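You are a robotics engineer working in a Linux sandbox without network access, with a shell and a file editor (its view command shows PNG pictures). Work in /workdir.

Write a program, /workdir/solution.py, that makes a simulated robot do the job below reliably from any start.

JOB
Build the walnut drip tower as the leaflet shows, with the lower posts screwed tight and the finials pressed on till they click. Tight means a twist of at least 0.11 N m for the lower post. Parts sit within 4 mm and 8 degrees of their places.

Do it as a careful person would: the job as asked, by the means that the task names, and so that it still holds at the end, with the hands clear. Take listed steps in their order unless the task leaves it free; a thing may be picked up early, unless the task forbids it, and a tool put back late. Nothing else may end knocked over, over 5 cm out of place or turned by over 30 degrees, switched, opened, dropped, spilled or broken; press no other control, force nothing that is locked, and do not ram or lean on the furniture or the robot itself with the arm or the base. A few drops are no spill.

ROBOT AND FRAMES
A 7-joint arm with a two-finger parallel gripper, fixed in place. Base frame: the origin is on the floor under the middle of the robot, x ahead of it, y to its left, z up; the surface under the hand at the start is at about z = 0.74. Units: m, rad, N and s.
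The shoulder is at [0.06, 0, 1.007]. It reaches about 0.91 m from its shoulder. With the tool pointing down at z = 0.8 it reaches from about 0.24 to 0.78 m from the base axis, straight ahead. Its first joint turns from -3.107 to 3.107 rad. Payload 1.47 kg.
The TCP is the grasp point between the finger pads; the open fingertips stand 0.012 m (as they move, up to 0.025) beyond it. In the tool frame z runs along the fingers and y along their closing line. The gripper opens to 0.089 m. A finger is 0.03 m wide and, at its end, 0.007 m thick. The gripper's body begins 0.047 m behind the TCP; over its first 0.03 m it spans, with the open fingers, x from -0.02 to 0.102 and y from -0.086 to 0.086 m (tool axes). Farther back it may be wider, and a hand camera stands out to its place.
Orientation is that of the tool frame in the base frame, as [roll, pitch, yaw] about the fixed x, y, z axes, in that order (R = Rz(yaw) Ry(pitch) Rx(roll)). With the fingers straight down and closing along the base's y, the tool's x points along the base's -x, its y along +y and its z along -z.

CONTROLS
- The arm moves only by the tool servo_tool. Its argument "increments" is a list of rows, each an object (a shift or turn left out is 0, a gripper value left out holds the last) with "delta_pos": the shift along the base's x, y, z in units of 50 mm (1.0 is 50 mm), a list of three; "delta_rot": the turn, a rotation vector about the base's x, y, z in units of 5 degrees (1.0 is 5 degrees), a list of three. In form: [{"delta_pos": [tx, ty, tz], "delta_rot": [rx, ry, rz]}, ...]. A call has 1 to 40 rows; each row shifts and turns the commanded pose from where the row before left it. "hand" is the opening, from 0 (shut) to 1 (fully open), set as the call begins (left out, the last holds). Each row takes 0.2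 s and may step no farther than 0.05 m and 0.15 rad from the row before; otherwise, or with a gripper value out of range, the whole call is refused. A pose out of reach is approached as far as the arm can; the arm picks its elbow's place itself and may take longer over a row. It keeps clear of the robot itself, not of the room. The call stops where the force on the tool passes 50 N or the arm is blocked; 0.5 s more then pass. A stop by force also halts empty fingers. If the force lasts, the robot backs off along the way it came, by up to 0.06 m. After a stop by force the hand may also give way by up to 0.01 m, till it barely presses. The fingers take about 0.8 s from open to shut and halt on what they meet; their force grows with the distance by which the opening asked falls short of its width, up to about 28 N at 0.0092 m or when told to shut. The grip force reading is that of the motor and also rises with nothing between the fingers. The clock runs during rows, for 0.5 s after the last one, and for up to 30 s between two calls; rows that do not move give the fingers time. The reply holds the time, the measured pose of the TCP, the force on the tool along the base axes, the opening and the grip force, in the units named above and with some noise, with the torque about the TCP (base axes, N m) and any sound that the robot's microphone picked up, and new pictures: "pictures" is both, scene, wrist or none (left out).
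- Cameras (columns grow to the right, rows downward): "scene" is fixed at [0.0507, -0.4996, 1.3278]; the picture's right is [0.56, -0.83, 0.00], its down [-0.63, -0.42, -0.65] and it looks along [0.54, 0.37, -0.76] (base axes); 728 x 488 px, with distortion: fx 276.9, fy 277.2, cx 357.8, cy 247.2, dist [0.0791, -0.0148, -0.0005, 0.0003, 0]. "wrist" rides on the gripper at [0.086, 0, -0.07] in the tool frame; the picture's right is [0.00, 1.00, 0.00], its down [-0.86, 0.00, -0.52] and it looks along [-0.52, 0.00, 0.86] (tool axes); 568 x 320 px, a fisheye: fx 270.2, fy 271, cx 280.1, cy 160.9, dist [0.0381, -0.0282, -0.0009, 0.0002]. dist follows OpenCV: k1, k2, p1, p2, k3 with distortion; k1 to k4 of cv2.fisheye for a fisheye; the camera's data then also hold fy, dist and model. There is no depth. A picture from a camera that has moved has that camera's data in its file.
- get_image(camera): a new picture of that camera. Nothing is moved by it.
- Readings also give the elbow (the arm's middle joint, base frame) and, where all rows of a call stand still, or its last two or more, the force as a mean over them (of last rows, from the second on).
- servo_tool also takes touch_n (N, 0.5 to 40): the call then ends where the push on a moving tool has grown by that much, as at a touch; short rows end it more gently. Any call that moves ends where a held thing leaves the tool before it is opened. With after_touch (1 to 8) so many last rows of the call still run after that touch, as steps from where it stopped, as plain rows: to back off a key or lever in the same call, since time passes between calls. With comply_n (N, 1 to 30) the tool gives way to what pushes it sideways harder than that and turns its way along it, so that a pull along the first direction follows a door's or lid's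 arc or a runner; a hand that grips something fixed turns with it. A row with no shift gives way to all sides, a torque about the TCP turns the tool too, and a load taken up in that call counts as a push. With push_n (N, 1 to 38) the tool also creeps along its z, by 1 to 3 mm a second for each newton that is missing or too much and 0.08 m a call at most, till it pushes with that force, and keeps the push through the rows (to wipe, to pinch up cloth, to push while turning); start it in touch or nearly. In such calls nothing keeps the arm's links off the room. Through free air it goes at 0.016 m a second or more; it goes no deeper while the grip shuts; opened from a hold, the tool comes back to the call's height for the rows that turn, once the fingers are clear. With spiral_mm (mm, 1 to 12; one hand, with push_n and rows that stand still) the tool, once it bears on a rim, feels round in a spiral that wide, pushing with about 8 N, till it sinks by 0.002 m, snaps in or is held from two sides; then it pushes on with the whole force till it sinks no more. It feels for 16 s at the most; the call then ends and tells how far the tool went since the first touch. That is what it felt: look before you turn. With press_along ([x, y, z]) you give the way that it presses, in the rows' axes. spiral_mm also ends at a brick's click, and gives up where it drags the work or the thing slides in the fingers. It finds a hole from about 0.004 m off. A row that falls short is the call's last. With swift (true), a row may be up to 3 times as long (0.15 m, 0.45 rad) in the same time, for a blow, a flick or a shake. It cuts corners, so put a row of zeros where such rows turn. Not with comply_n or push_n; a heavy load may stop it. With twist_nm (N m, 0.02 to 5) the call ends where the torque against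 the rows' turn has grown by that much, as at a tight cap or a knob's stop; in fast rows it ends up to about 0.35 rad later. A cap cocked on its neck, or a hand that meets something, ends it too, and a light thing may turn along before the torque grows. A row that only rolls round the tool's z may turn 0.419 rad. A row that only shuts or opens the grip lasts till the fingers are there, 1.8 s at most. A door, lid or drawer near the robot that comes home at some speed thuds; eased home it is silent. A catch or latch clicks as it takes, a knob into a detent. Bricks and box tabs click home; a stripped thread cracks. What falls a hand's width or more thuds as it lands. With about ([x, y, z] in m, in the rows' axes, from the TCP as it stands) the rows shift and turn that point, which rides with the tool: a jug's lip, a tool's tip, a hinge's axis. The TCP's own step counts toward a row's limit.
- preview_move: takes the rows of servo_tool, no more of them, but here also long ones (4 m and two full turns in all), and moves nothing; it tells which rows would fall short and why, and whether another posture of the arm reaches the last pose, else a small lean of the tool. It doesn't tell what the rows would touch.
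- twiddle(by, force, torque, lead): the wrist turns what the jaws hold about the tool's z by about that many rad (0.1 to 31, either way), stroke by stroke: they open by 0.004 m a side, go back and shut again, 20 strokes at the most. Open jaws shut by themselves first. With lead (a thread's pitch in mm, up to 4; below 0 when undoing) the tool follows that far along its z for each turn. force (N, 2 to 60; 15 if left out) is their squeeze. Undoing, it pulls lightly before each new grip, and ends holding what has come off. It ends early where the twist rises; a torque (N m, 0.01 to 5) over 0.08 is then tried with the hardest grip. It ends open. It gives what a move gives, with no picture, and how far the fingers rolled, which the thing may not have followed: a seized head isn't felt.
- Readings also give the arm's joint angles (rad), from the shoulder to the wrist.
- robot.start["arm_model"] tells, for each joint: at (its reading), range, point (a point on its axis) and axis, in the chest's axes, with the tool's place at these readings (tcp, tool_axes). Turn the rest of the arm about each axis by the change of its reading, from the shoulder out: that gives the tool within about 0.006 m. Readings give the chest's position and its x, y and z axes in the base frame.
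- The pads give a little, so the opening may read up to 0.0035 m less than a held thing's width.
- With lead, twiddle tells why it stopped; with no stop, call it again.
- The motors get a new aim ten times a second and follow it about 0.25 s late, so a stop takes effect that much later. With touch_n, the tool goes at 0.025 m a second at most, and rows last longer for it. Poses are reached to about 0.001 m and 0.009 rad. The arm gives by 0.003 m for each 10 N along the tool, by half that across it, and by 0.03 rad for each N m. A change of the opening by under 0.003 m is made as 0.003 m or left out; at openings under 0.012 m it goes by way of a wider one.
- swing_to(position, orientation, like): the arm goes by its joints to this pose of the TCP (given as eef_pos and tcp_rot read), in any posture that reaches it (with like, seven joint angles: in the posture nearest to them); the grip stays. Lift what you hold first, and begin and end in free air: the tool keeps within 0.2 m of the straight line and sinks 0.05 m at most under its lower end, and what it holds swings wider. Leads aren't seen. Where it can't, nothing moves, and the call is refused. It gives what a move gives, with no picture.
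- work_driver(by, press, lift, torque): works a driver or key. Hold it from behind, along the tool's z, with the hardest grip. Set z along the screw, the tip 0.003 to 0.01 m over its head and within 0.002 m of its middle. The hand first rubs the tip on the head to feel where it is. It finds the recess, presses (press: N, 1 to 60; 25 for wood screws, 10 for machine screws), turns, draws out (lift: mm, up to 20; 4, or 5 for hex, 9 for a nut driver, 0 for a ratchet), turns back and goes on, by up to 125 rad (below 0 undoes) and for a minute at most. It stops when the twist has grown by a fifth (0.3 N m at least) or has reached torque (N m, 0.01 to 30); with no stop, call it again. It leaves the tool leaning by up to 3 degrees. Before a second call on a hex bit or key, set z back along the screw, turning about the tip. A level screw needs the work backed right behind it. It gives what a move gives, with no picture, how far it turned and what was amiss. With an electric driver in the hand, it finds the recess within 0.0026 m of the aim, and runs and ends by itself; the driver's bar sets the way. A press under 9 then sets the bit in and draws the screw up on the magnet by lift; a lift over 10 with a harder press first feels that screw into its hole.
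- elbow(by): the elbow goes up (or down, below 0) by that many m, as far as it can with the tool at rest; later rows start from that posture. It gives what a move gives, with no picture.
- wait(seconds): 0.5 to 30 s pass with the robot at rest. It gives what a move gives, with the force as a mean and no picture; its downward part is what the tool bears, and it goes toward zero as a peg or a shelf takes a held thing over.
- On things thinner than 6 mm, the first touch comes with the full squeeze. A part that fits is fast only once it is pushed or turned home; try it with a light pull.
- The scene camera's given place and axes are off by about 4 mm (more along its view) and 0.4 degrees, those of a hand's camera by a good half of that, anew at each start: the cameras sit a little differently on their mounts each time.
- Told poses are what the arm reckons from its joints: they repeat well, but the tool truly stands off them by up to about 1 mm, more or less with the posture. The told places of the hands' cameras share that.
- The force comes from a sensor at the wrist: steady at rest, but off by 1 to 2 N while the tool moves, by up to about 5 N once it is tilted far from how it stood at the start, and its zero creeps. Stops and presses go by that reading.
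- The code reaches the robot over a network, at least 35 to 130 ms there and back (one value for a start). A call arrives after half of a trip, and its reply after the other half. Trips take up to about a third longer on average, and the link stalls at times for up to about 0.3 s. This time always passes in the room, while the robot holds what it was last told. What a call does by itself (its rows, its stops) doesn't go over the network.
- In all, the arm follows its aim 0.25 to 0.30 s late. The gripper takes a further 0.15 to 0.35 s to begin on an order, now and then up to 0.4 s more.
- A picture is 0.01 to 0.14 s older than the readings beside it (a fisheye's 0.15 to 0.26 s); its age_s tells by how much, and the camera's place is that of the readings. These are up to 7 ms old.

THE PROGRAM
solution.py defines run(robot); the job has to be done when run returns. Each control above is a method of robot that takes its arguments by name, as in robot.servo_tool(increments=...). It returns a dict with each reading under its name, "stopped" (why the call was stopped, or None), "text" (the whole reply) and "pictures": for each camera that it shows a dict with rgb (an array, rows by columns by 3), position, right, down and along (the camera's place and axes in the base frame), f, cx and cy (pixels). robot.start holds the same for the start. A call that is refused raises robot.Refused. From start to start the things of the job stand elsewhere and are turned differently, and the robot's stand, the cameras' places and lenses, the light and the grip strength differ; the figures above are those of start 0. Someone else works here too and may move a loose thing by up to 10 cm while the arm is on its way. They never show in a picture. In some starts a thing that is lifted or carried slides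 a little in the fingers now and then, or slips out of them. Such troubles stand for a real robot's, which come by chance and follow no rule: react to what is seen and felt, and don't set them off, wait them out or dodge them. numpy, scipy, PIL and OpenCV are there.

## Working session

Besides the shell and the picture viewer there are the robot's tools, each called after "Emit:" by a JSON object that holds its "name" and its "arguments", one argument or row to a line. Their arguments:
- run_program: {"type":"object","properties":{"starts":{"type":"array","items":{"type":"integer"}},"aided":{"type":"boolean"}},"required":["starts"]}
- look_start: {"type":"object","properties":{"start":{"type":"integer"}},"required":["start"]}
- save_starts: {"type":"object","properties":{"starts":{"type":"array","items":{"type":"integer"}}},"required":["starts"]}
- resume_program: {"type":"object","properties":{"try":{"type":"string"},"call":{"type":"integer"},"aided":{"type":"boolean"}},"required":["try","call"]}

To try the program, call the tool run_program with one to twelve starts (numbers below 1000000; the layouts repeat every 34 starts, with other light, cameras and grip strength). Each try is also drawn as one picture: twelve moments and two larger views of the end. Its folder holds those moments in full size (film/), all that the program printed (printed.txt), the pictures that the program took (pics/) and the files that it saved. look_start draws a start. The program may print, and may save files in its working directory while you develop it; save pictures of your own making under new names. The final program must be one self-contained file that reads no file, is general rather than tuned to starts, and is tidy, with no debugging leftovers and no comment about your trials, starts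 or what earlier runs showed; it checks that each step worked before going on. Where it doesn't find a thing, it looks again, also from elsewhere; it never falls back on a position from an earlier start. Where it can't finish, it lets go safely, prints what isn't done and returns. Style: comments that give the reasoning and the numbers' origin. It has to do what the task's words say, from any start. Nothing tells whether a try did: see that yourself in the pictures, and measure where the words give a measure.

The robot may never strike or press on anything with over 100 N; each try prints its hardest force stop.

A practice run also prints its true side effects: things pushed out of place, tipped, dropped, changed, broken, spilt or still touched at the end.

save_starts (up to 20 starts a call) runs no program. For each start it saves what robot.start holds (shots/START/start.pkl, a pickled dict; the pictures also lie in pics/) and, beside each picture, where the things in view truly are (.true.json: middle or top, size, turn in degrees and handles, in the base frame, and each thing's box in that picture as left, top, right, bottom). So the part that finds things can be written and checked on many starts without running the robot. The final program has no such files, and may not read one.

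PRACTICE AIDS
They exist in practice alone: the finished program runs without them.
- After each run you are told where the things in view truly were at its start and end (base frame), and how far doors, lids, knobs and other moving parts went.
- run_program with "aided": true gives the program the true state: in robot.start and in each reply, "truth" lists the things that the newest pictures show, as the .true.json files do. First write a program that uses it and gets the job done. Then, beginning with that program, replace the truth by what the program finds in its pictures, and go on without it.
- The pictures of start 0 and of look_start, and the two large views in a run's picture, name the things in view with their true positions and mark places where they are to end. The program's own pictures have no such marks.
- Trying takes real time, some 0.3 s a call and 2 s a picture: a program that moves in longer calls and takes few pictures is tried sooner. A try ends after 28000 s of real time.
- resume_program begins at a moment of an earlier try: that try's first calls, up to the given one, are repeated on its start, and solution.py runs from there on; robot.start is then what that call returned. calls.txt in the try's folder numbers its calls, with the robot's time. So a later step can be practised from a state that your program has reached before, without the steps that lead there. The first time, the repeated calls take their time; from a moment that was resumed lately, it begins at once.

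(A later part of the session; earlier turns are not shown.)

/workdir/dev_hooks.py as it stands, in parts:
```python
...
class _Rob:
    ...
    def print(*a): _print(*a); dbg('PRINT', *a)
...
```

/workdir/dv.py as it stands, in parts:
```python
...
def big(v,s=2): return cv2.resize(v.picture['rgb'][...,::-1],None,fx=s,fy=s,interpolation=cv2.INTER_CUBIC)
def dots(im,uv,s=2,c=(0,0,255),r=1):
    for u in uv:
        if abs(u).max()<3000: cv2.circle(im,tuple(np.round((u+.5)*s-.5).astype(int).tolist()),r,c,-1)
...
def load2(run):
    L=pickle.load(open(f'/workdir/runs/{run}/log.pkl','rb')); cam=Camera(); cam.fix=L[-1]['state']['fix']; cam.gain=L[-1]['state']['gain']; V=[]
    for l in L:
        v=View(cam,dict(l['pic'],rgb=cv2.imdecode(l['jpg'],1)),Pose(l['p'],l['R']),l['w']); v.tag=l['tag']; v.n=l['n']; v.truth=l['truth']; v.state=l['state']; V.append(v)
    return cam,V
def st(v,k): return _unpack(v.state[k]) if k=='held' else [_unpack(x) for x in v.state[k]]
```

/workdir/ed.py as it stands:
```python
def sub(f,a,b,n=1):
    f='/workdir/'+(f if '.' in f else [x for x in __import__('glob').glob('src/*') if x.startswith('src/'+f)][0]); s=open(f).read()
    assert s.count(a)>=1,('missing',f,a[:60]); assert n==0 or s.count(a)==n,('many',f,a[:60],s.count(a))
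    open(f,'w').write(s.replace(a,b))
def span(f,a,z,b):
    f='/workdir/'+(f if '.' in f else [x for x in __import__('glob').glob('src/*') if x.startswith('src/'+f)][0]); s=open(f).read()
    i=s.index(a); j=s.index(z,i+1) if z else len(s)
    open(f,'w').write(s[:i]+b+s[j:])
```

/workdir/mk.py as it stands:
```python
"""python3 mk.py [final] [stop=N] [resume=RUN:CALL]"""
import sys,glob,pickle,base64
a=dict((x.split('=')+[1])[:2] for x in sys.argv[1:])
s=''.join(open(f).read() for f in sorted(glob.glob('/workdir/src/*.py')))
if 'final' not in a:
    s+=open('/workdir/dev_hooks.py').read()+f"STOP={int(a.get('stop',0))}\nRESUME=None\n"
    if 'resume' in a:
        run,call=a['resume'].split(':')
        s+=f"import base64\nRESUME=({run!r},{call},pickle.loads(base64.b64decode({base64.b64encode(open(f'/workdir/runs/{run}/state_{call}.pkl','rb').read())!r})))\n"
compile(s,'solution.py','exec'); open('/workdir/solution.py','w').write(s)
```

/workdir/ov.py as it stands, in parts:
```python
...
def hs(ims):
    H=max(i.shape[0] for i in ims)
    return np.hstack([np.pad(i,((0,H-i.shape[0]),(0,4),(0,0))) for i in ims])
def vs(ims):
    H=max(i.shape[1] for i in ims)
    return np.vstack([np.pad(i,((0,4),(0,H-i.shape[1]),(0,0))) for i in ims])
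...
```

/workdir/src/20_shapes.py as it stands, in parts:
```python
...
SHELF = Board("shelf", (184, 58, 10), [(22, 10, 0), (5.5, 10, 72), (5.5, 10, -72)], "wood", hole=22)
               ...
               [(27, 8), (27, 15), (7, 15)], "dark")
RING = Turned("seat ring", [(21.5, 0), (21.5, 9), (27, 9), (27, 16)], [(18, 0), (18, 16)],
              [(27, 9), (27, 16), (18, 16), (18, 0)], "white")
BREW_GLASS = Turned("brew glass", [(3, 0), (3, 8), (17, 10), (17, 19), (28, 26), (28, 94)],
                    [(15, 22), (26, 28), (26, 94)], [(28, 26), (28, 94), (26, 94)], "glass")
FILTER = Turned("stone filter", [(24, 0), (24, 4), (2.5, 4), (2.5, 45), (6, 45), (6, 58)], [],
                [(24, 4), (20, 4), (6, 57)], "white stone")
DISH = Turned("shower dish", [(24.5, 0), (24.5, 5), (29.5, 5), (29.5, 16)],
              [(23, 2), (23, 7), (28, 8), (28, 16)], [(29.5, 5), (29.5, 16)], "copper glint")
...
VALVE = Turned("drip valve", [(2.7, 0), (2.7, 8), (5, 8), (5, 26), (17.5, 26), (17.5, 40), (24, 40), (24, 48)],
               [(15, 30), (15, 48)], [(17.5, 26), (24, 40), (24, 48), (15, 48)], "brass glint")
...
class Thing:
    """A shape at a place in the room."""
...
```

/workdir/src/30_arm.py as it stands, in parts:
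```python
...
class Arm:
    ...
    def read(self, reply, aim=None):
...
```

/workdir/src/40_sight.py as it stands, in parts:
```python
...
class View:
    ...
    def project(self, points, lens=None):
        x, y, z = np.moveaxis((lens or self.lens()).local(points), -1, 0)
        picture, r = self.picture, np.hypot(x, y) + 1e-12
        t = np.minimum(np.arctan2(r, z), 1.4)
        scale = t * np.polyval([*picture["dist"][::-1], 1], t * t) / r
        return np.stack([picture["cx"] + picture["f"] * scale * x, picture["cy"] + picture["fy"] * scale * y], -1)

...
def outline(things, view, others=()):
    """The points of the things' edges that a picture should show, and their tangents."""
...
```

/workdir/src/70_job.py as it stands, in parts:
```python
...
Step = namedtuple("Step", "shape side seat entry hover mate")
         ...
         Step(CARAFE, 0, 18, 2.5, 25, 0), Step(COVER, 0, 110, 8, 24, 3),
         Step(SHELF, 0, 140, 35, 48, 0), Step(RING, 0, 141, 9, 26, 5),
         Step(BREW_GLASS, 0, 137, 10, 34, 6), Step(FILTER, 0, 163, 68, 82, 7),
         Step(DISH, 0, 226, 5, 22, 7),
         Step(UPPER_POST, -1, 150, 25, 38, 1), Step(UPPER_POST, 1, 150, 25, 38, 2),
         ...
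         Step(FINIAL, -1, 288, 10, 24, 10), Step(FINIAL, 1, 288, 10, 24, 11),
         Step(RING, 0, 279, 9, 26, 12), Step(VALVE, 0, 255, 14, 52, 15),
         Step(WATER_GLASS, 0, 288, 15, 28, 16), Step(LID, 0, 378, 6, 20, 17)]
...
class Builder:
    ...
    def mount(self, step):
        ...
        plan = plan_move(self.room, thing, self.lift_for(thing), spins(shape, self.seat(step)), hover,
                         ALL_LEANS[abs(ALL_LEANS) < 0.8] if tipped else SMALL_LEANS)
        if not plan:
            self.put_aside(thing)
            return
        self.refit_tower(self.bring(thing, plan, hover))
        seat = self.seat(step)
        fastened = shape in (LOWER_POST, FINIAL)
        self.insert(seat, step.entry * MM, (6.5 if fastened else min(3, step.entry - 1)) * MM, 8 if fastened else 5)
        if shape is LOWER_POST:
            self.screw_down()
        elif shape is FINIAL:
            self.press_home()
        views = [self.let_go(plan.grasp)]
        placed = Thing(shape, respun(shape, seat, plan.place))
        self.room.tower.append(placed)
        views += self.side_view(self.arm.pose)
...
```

View /workdir/runs/013_start6/film.png

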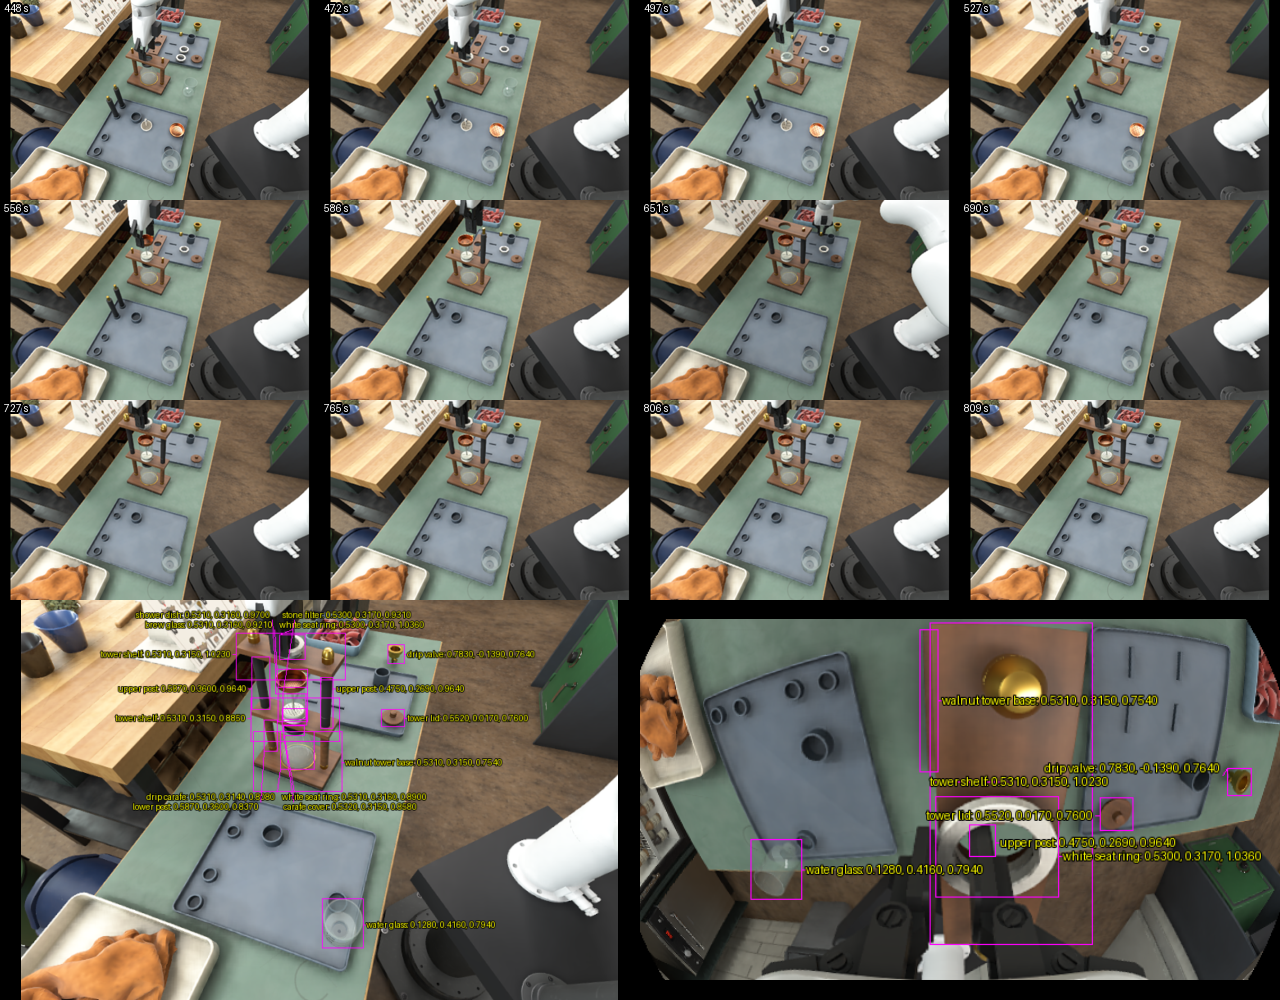

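```bash
cd /workdir && head -24 runs/011_start3/trace.txt | cut -c1-190; grep -v "touch" runs/011_start19/trace.txt | cut -c1-190 | tail -32; python3 - <<'E'
exec(open('ov.py').read())
cam,V=load2('011_start3')
ims=[]
for i,v in enumerate(V):
    if v.n>18:
        print(i,v.n,v.tag,v.hand.p*1000,v.width,[ (t['name'],t['centre'],t['tilt']) for t in v.truth if t['name']=='lower post'])
        im=big(v,1.5); h=st(v,'held')
        if h: dots(im,v.project(outline([Thing(h.shape,v.hand@h.pose)],v)[0]),1.5)
        ims.append(im)
cv2.imwrite('v/a.png',vs([hs(ims[:2]),hs(ims[2:4])]))
E
```

```text
[10 25]     elbow
[13 31]     elbow
[18 68] fix [-2.5 -0.8  0.4 -3.4  0.2  1.4] trays 2 holders 3 clutter [[210.0, 265.0], [168.0, 81.0]]
[18 68] shelf 0.76 | shelf 0.70 | seat ring 0.73 | seat ring 0.68 | lid 0.59 | carafe co 0.69 | shower di 0.62 | stone fil 0.54 | lower pos 0.50 | lower pos 0.44 | upper pos 0.55 | upper pos
[18 68] ==== step 1 lower post cpu 71 q3 0.016
[18 68] plan pick [75.   0.2 -0. ] place [11.9 -0.   0. ] cost 0.0 at [394.9 546.7 826.1] tilt 0
[20 102]   remeasure lower post 2 [-0.9  0.3 -2.7] tilt 0.5 r 0.64 z 744.9
[20 102]   remeasure lower post 1 [-0.2 -1.4 -0.9] tilt 1.2 r 0.65 z 744.0
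[24 109]   hold [-1.5  1.4 -0.1] [-1.  -0.3 -0. ] support 0.64 w 0.0192
[25 116]   hold [-1.2 -1.  -0. ] [ 0.5 -0.3  0. ] support 0.59 w 0.0187
[25 116]   refit [ 0.2 -0.4  0. ] 0.01 support 0.67
[28 119]     servo_tool 909.0 [-4.8 -2.1  2.2] stops so far: 1, the hardest at 51 N / stopped in row 2: the force on the tool passed its limit at 51 N (the readings are from after the stop)
[29 120]     servo_tool 909.0 [-13.1  -4.3  24.1] stops so far: 1, the hardest at 51 N
[29 120]   lined up [ 3.   0.4 14. ] 0.6
[30 121]     servo_tool 908.7 [-4.5 -2.1  0.4] stops so far: 1, the hardest at 51 N / stopped in row 3: touch
[31 123]     servo_tool 908.8 [-12.6  -5.4  22.6] stops so far: 1, the hardest at 51 N
[32 124]     servo_tool 911.7 [-3.6 -1.5  3.9] stops so far: 2, the hardest at 51 N / stopped in row 2: the force on the tool passed its limit at 51 N (the readings are from after the stop)
[33 125]     servo_tool 911.7 [-1.1 -0.6  0.2] stops so far: 2, the hardest at 51 N / stopped in row 3: touch
[34 127]     servo_tool 909.8 [-12.5  -4.3  24.6] stops so far: 2, the hardest at 51 N
[35 128]     servo_tool 909.7 [-12.1  -5.7  44.4] stops so far: 2, the hardest at 51 N
[36 129]     servo_tool 909.8 [-5.3 -1.9  4.4] stops so far: 3, the hardest at 54 N / stopped in row 2: the force on the tool passed its limit at 54 N (the readings are from after the stop)
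[37 131]     servo_tool 909.9 [-15.2  -4.8  27.9] stops so far: 3, the hardest at 54 N
[38 132]     servo_tool 909.6 [-13.   -5.6  47.2] stops so far: 3, the hardest at 54 N
[39 132]     servo_tool 909.6 [-5.9 -2.2  5.7] stops so far: 4, the hardest at 56 N / stopped in row 2: the force on the tool passed its limit at 56 N (the readings are from after the stop)
[29 115]   hold [-1.6 -1.1  0.5] [ 0.  -0.5 -0. ] support 0.56 w 0.0192
[29 115]   refit [-0.2 -0.3  0. ] 0.14 support 0.78
[33 119]   lined up [ 0.6 -1.3 -0.4] 0.4
[37 125]   inserted [-0.7  0.9  3.5] [-0.8 -2.1  0.7]
[38 188]     twiddle 886.0 [ 0.1 -0.3  0.4] fingers rolled: 19.024
[39 222]     twiddle 885.3 [ 0.1 -0.8  0.5] fingers rolled: 5.393 / stopped: the twist at the wrist rose to the torque asked for
[42 228]   refit [1.  0.8 0. ] 0.08 support 0.74
[42 228]   remeasure lower post 2 [-0.6 -0.3  0.1] tilt 0.5 r 0.67 z 758.3
[42 228] placed lower post [0.1 0.2 0.1] tilt 0.5 rating 0.67
[42 228] ==== step 2 lower post cpu 231 q3 -0.531
[42 228] plan pick [15.   0.2  0.3] place [-16.8  -0.    0. ] cost 0.0 at [607.6 139.9 824.9] tilt 0
[44 235]   remeasure lower post 2 [ 0.5 -0.2  0.2] tilt 0.1 r 0.59 z 746.6
[44 235]   remeasure lower post 1 [-3.1 -0.7 -3.4] tilt 0.2 r 0.60 z 743.2
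[48 241]   hold [-2.2 -0.2  0.7] [ 0.1 -0.8 -0. ] support 0.69 w 0.0192
[49 248]   hold [-0.8 -0.2  0.1] [-0.  -0.1 -0. ] support 0.71 w 0.0192
[49 248]   refit [-0.4 -1.3  0. ] 0.55 support 0.73
[53 252]   lined up [ 0.2 -0.4 -0.4] 0.2
[54 253]   inserted [-0.3  0.3  3.9] [ 0.3 -0.5  0.8]
[55 317]     twiddle 884.9 [-0.1 -0.7  0.5] fingers rolled: 19.199
[56 352]     twiddle 884.6 [-0.1 -1.   0. ] fingers rolled: 5.376 / stopped: the twist at the wrist rose to the torque asked for
[59 357]   refit [-0.7  1.1 -0. ] -0.57 support 0.75
[59 357]   remeasure lower post 2 None
[59 357] placed lower post [-0.  0. -0.] tilt 0.0 rating -1
[59 357] ==== step 3 carafe cpu 232 q3 -0.614
[59 357] plan pick [15.   0.2 -0. ] place [-31.8  -0.    0. ] cost 0.0 at [516.1 104.6 797.5] tilt 0
[61 364]   remeasure carafe 2 [ 1.8 -0.9 -0.7] tilt 0.4 r 0.36 z 746.8
[61 364]   remeasure carafe 1 [-0.3 -0.2 -0.3] tilt 0.3 r 0.23 z 746.5
[65 370]   hold [ 0.4 -0.2 -1.3] [ 0.3 -0.6  0. ] support 0.47 w 0.0493
[66 380]   hold [-0.7 -0.8 -0.5] [-0.  -0.5 -0. ] support 0.47 w 0.0493
[66 380]   refit [ 0.3 -0.8  0. ] 0.19 support 0.66
[70 384]   lined up [ 0.2 -0.1  0.2] 0.2
[142 465] PRINT Not finished: the carafe doesn't go into its place
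15 19 side_view<take<bring<mount [462.4 528.1 966.5] 0.032 [('lower post', [0.364, 0.592, 0.824], 0)]
16 20 take<bring<mount<<module> [394.6 546.7 947.2] 0.032 [('lower post', [0.364, 0.592, 0.824], 0)]
17 24 take<bring<mount<<module> [394.5 546.9 904.7] 0.0192 [('lower post', [0.364, 0.592, 0.825], 0)]
18 25 bring<mount<<module><_run_code [540.  155.5 907.9] 0.0187 [('lower post', [0.364, 0.592, 0.825], 0)]
```

View /workdir/v/a.png

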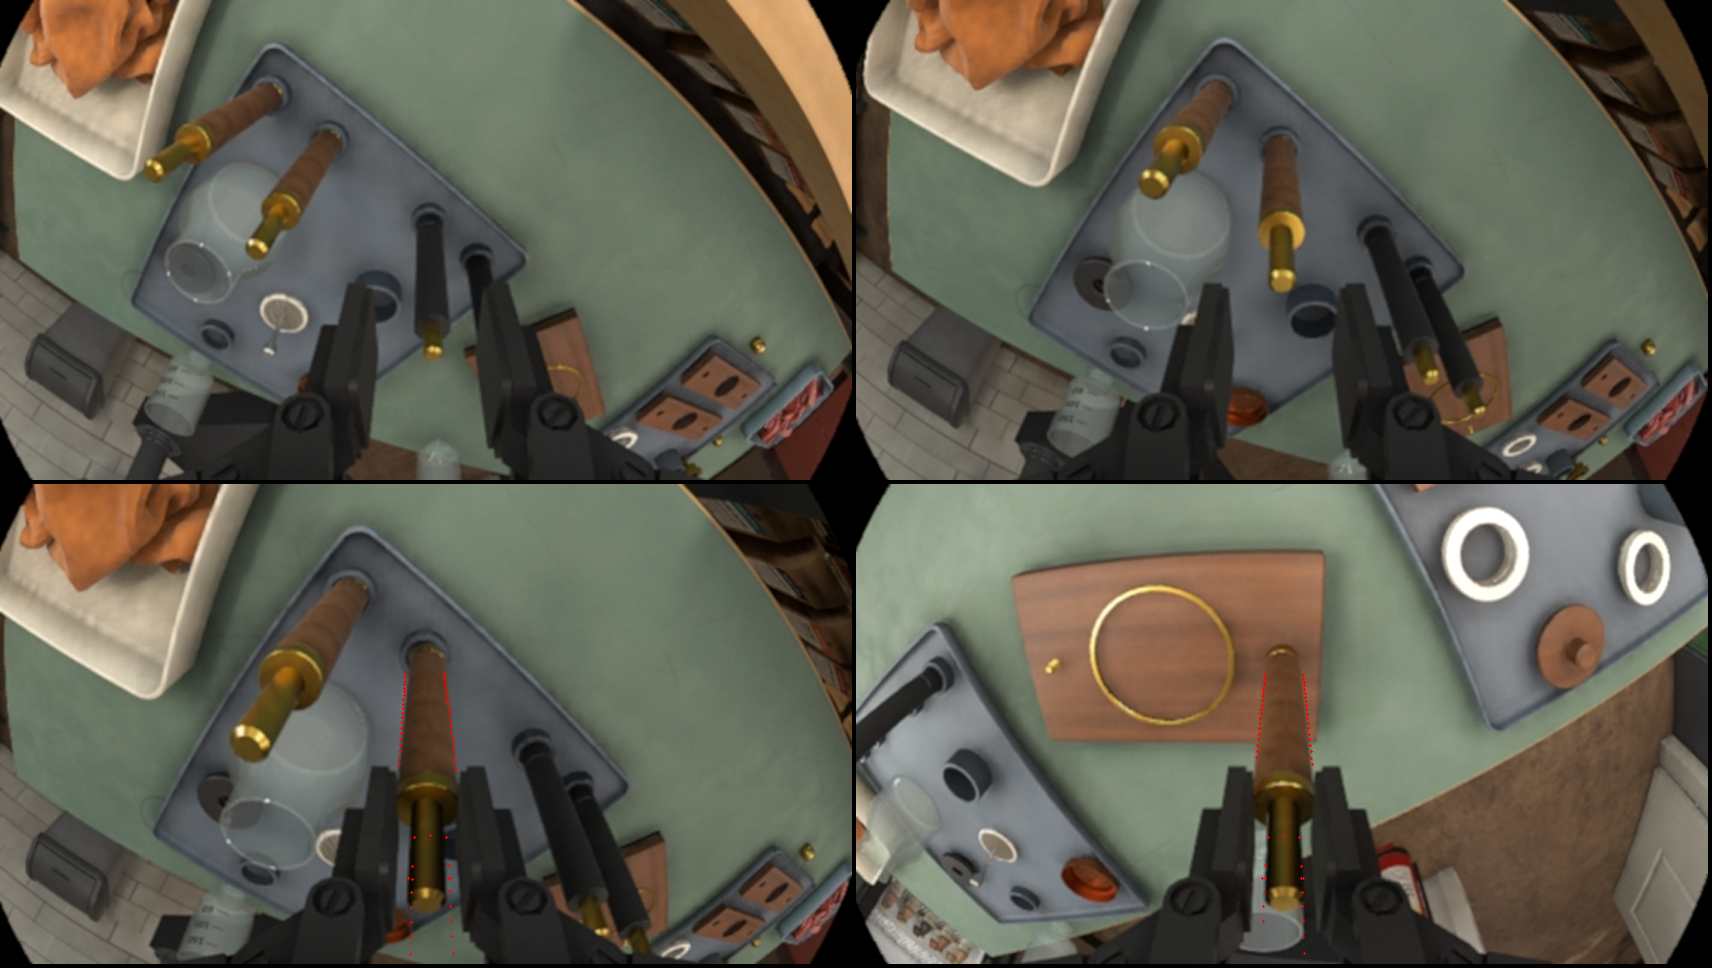

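```bash
cd /workdir && python3 - <<'E'
exec(open('ov.py').read())
ims=[]
for run in ('011_start6','013_start6'):
    cam,V=load2(run)
    seen=set()
    for i,v in enumerate(V):
        h=st(v,'held')
        if h and v.tag.startswith('bring') and h.shape.name not in seen:
            seen.add(h.shape.name)
            s=3
            im=big(v,s); t=Thing(h.shape,v.hand@h.pose)
            dots(im,v.project(outline([t],v)[0]),s)
            print(run,i,h.shape.name)
            if h.shape is not SHELF: ims.append(im[80*s:320*s,190*s:370*s])
cv2.imwrite('v/a.png',vs([hs(ims[:3]),hs(ims[3:6])]))
cv2.imwrite('v/b.png',hs(ims[6:9]))
E
```

```text
011_start6 17 lower post
011_start6 29 carafe
011_start6 35 carafe cover
011_start6 41 shelf
013_start6 3 seat ring
013_start6 9 brew glass
013_start6 15 stone filter
013_start6 21 shower dish
013_start6 27 upper post
013_start6 39 shelf
013_start6 45 finial
```

View /workdir/v/a.png

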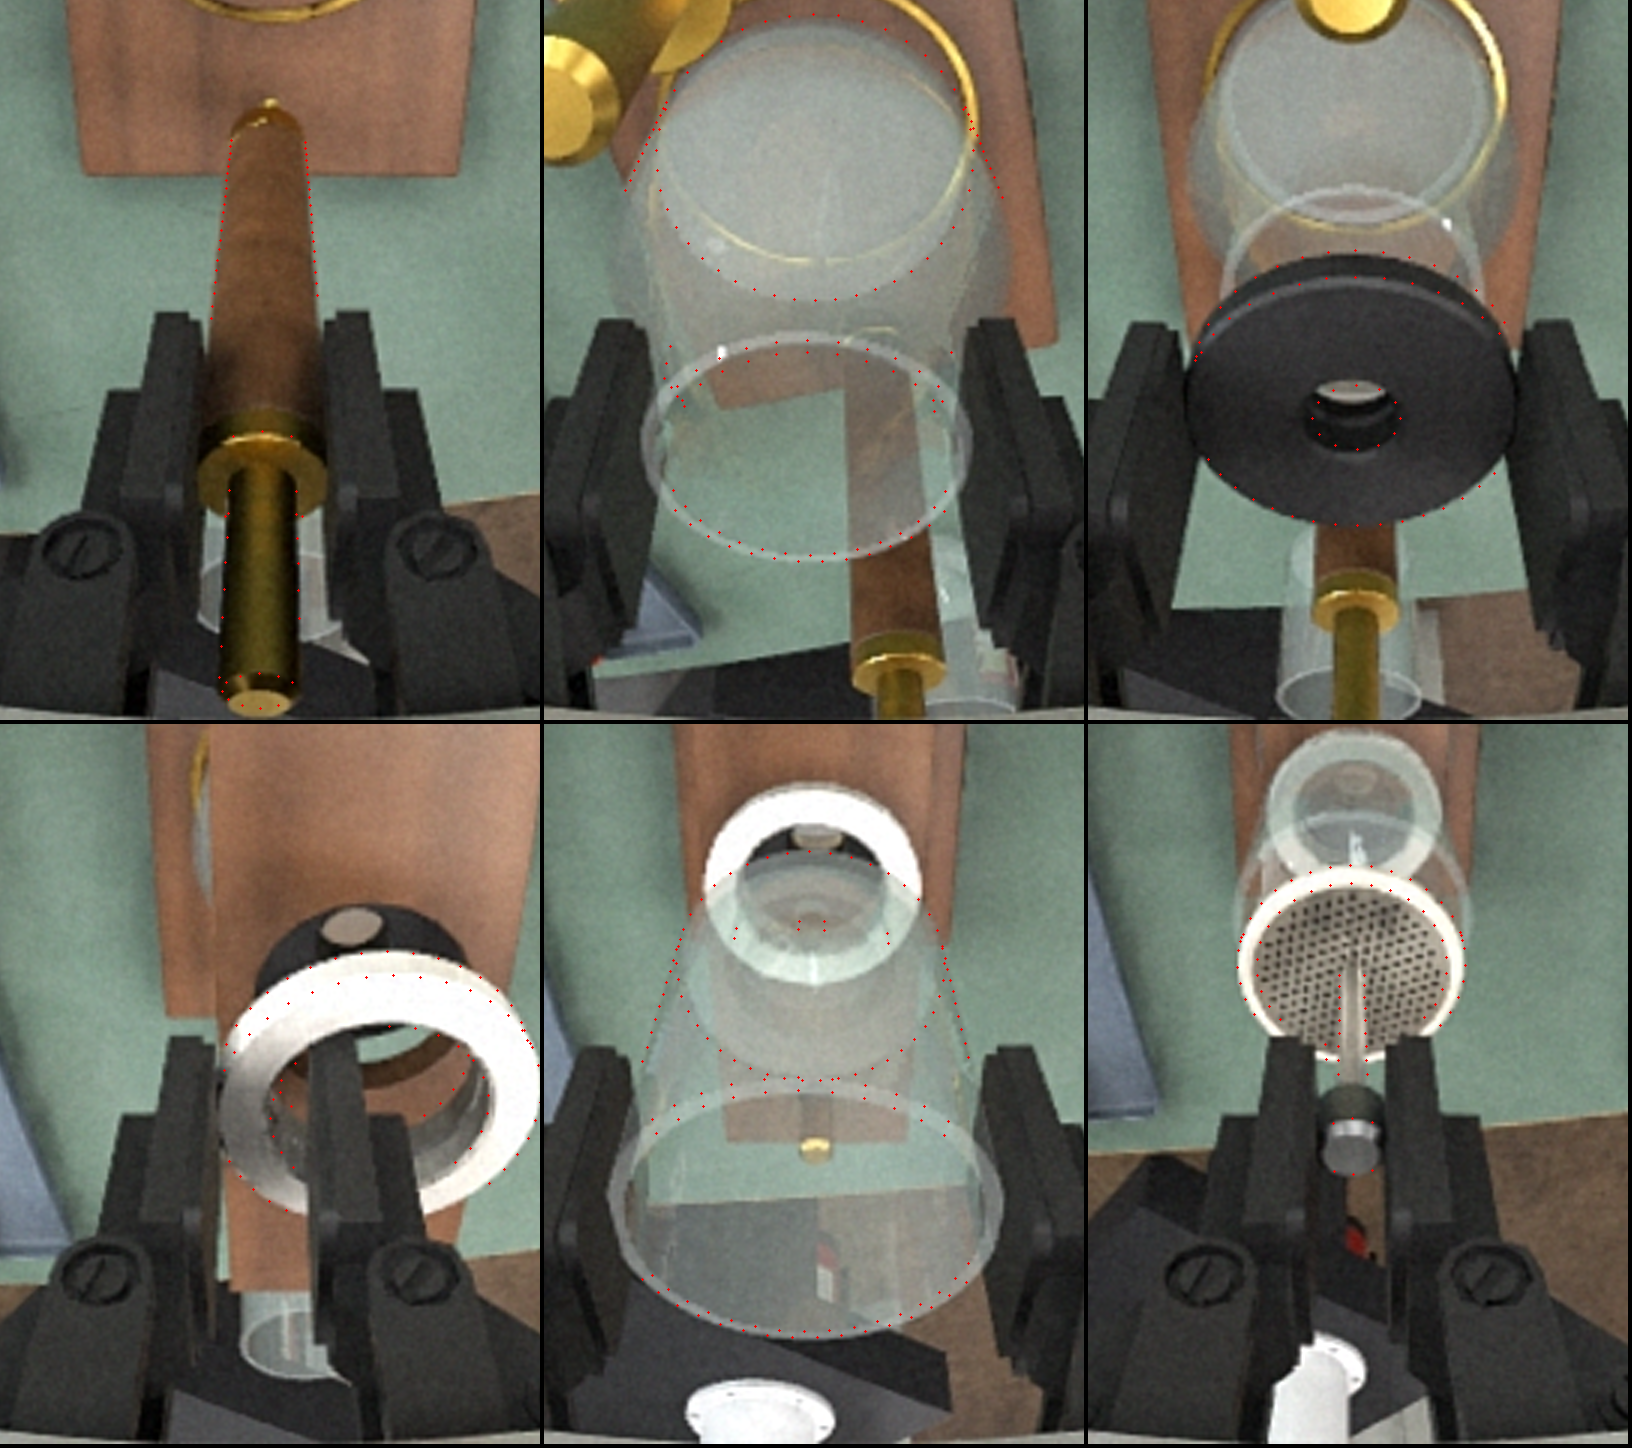

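View /workdir/v/b.png

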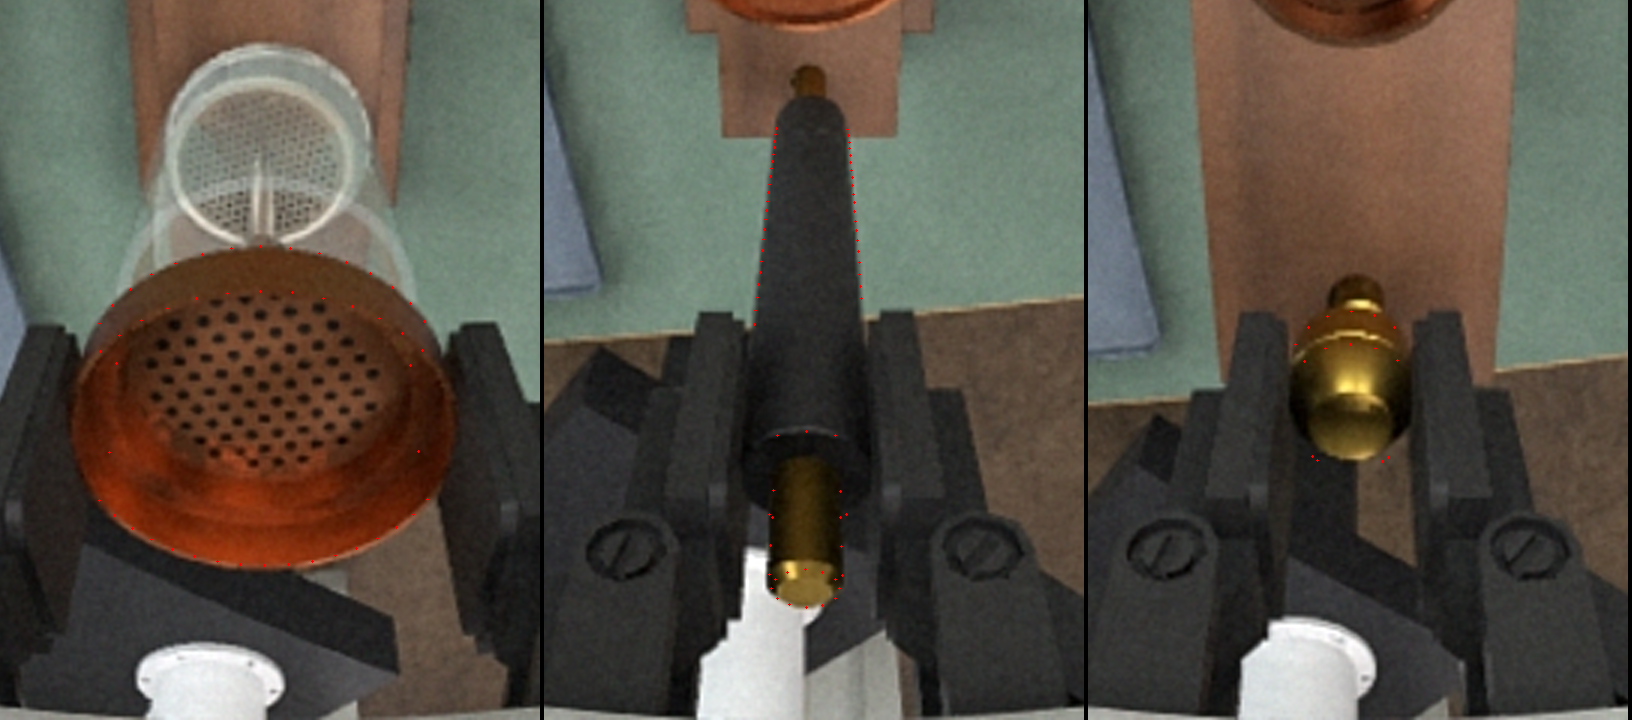

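```bash
cd /workdir && python3 - <<'E'
from ed import *
sub('70','Step(RING, 0, 141, 9, 26, 5)','Step(RING, 0, 142, 8, 26, 5)')
sub('70','Step(BREW_GLASS, 0, 137, 10, 34, 6), Step(FILTER, 0, 163, 68, 82, 7)','Step(BREW_GLASS, 0, 134, 13, 36, 6), Step(FILTER, 0, 162, 66, 80, 7)')
sub('70','Step(DISH, 0, 226, 5, 22, 7)','Step(DISH, 0, 222, 6, 22, 7)')
sub('70','Step(RING, 0, 279, 9, 26, 12), Step(VALVE, 0, 255,','Step(RING, 0, 280, 8, 26, 12), Step(VALVE, 0, 256,')
sub('70','min(3, step.entry - 1)','min(5, 0.6 * step.entry)')
sub('20','[(21.5, 0), (21.5, 9), (27, 9), (27, 16)]','[(21.5, 0), (21.5, 8), (27, 8), (27, 16)]')
E
python3 mk.py resume=013_start6:240
```

```text
(no output)
```

Emit:
{"name": "resume_program", "arguments": {
  "try": "013_start6",
  "call": 240,
  "aided": true
}}

```text
start 6: the program ran to its end; ended at 851 s after 59 calls; force stops 0; side effects: none; picture: runs/014_start6/film.png
truly, at the start (base frame, m): walnut tower base middle [0.53, 0.314, 0.754], turned 38.0 degrees; upper post middle [0.403, 0.525, 0.82], turned -44.0 degrees; tower shelf middle [0.756, 0.155, 0.758], turned -45.0 degrees; white seat ring middle [0.593, 0.091, 0.754], turned -45.0 degrees; upper post middle [0.442, 0.487, 0.82], turned -44.0 degrees; tower shelf middle [0.698, 0.097, 0.758], turned -45.0 degrees; white seat ring middle [0.646, 0.038, 0.754], turned -45.0 degrees; drip carafe middle [0.254, 0.544, 0.796], turned -44.0 degrees; carafe cover middle [0.177, 0.486, 0.753], turned -44.0 degrees; brew glass middle [0.369, 0.187, 0.787], turned -173.0 degrees; stone filter middle [0.306, 0.428, 0.775], turned 168.0 degrees; shower dish middle [0.23, 0.327, 0.754], turned 80.0 degrees; drip valve middle [0.783, -0.139, 0.764],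 turned -80.0 degrees; water glass middle [0.128, 0.416, 0.794], turned -172.0 degrees; tower lid middle [0.55, 0.017, 0.76], turned -75.0 degrees; lower post middle [0.291, 0.633, 0.824], turned -44.0 degrees
truly, at the end (base frame, m): walnut tower base middle [0.531, 0.315, 0.754], turned 39.0 degrees; upper post middle [0.587, 0.36, 0.964], turned -65.0 degrees; tower shelf middle [0.531, 0.315, 1.023], turned 39.0 degrees; white seat ring middle [0.531, 0.316, 0.89], turned -18.0 degrees; upper post middle [0.475, 0.269, 0.964], turned -49.0 degrees; tower shelf middle [0.531, 0.315, 0.885], turned 39.0 degrees; white seat ring middle [0.531, 0.315, 1.028], turned -6.0 degrees; drip carafe middle [0.531, 0.314, 0.808], turned -94.0 degrees; carafe cover middle [0.532, 0.315, 0.858], turned -95.0 degrees; brew glass middle [0.531, 0.316, 0.921], turned -150.0 degrees; stone filter middle [0.53, 0.317, 0.931], turned 147.0 degrees; shower dish middle [0.531, 0.316, 0.97], turned 74.0 degrees; drip valve middle [0.275, 0.344, 0.76], turned 36.0 degrees; water glass middle [0.128, 0.416, 0.794], turned -172.0 degrees; tower lid middle [0.552, 0.017, 0.76], turned -74.0 degrees; lower post middle [0.587, 0.36, 0.837], turned -72.0 degrees
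Not finished: no free way for the arm
```

```bash
cd /workdir; grep -v "refit\|elbow" runs/014_start6/trace.txt | cut -c1-150 | head -130
```

```text
[240 0] ==== step 15 seat ring cpu 1 q3 0.117
[240 0] plan pick [-0.   1.  -0.1] place [39.1 -0.   0. ] cost 0.0 at [646.1  39.1 754.2] tilt 1
[242 712]   remeasure seat ring 2 [2.1 0.6 0.3] tilt 0.4 r 0.67 z 746.5
[242 712]   remeasure seat ring 1 [-0.5  0.  -0.3] tilt 1.4 r 0.56 z 746.1
[245 715]     grip 0.0 -> 15.6 27.8 [-0.4 -0.1 -0.1]
[246 717]   hold [-0.   0.4 -0. ] [ 0.1 -0.2  0. ] support 0.56 w 0.0156
[247 722]   hold [0.  0.1 0.4] [ 0.  -0.2  0. ] support 0.57 w 0.0156
[251 726]   lined up [-0.1 -0.1  0. ] 0.2
[252 728]     servo_tool 1055.7 [-0.6 -0.1  0.3] stopped in row 5: touch
[252 728]   inserted [0.1 0.2 2. ] [-0.6 -0.1  0.3]
[253 730]     grip 29.0 -> 28.9 0.0 [-0.4 -0.   0. ]
[255 733]   remeasure seat ring 2 [0.8 2.3 6.9] tilt 3.7 r 0.45 z 1021.0
[255 733] placed seat ring [ 2.3  1.3 -5.4] tilt 3.7 rating 0.45
[255 733] ==== step 16 drip valve cpu 2 q3 0.105
[255 733] plan pick [134.9 -10.1  -0.7] place [180.  51.   0.] cost 0.4 at [ 782.8 -137.9  764.4] tilt 1
[257 744]   remeasure drip valve 2 [ 0.6 -0.1 -0.6] tilt 1.7 r 0.38 z 739.9
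[257 744]   remeasure drip valve 1 [-0.2 -0.  -0.7] tilt 0.9 r 0.42 z 739.1
[260 748]     grip 0.0 -> 47.1 27.5 [-0.2  0.1  0. ]
[261 750]   hold [-0.6  0.1 -0.3] [ 1.1 -0.6 -0.2] support 0.45 w 0.0471
[263 761]   hold [-0.1  0.1  0.2] [ 0.4  0.3 -0.1] support 0.48 w 0.0471
[264 763]     servo_tool 779.4 [-0.6  0.3 -0.4] stopped in row 10: touch
[265 765]     grip 60.0 -> 59.7 0.1 [-0.7  0.3 -0.4]
[273 778] ==== step 16 drip valve cpu 14 q3 0.559
[273 778] plan pick [-179.1   51.8    0. ] place [  0. -10.   0.] cost 0.7 at [229.7 494.7 761.2] tilt 62
[274 790]   remeasure drip valve 1 [ 0.1  0.9 -2.6] tilt 60.8 r 0.32 z 746.9
[274 790]   remeasure drip valve 1 [-0.   0.  -0.1] tilt 60.7 r 0.32 z 746.8
[277 794]     grip 0.0 -> 47.1 27.5 [-0.7  0.4 -0.6]
[278 796]   hold [0.4 0.8 0.1] [ 0.4 -0.1 -0.1] support 0.53 w 0.0471
[280 808]   hold [-0.5 -1.3 -0.5] [ 0.  -0.1 -0. ] support 0.49 w 0.0471
[284 812]   lined up [-0.2 -0.5 -0.7] 0.2
[285 814]   inserted [ 0.1 -0.3  0.3] [-0.4  0.   1.9]
[286 816]     grip 60.0 -> 59.7 0.0 [-0.5  0.1  0.7]
[287 817] ==== step 16 drip valve cpu 16 q3 0.0
[287 817] plan pick [ 0. -0.  0.] place [-90.  61.   0.] cost 0.3 at [702.1 -40.  770. ] tilt 0
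[289 828]   remeasure drip valve 2 [ 0.9 -0.   0.2] tilt 0.2 r 0.56 z 746.2
[289 828]   remeasure drip valve 1 [-0.3 -0.  -0.4] tilt 0.4 r 0.50 z 745.9
[292 832]     grip 0.0 -> 47.1 27.7 [-0.2 -0.1 -0.4]
[293 834]   hold [-0.6 -0.4 -0.1] [ 0.2 -0.2 -0. ] support 0.52 w 0.0471
[295 844]   hold [-0.4  0.8 -0.2] [ 0.1 -0.2 -0. ] support 0.55 w 0.0471
[296 847]     servo_tool 778.9 [ 0.  -0.6  0.2] stopped in row 10: touch
[297 848]     grip 60.0 -> 59.7 0.1 [-0.1 -0.6  0.2]
[299 851] PRINT Not finished: no free way for the arm
```

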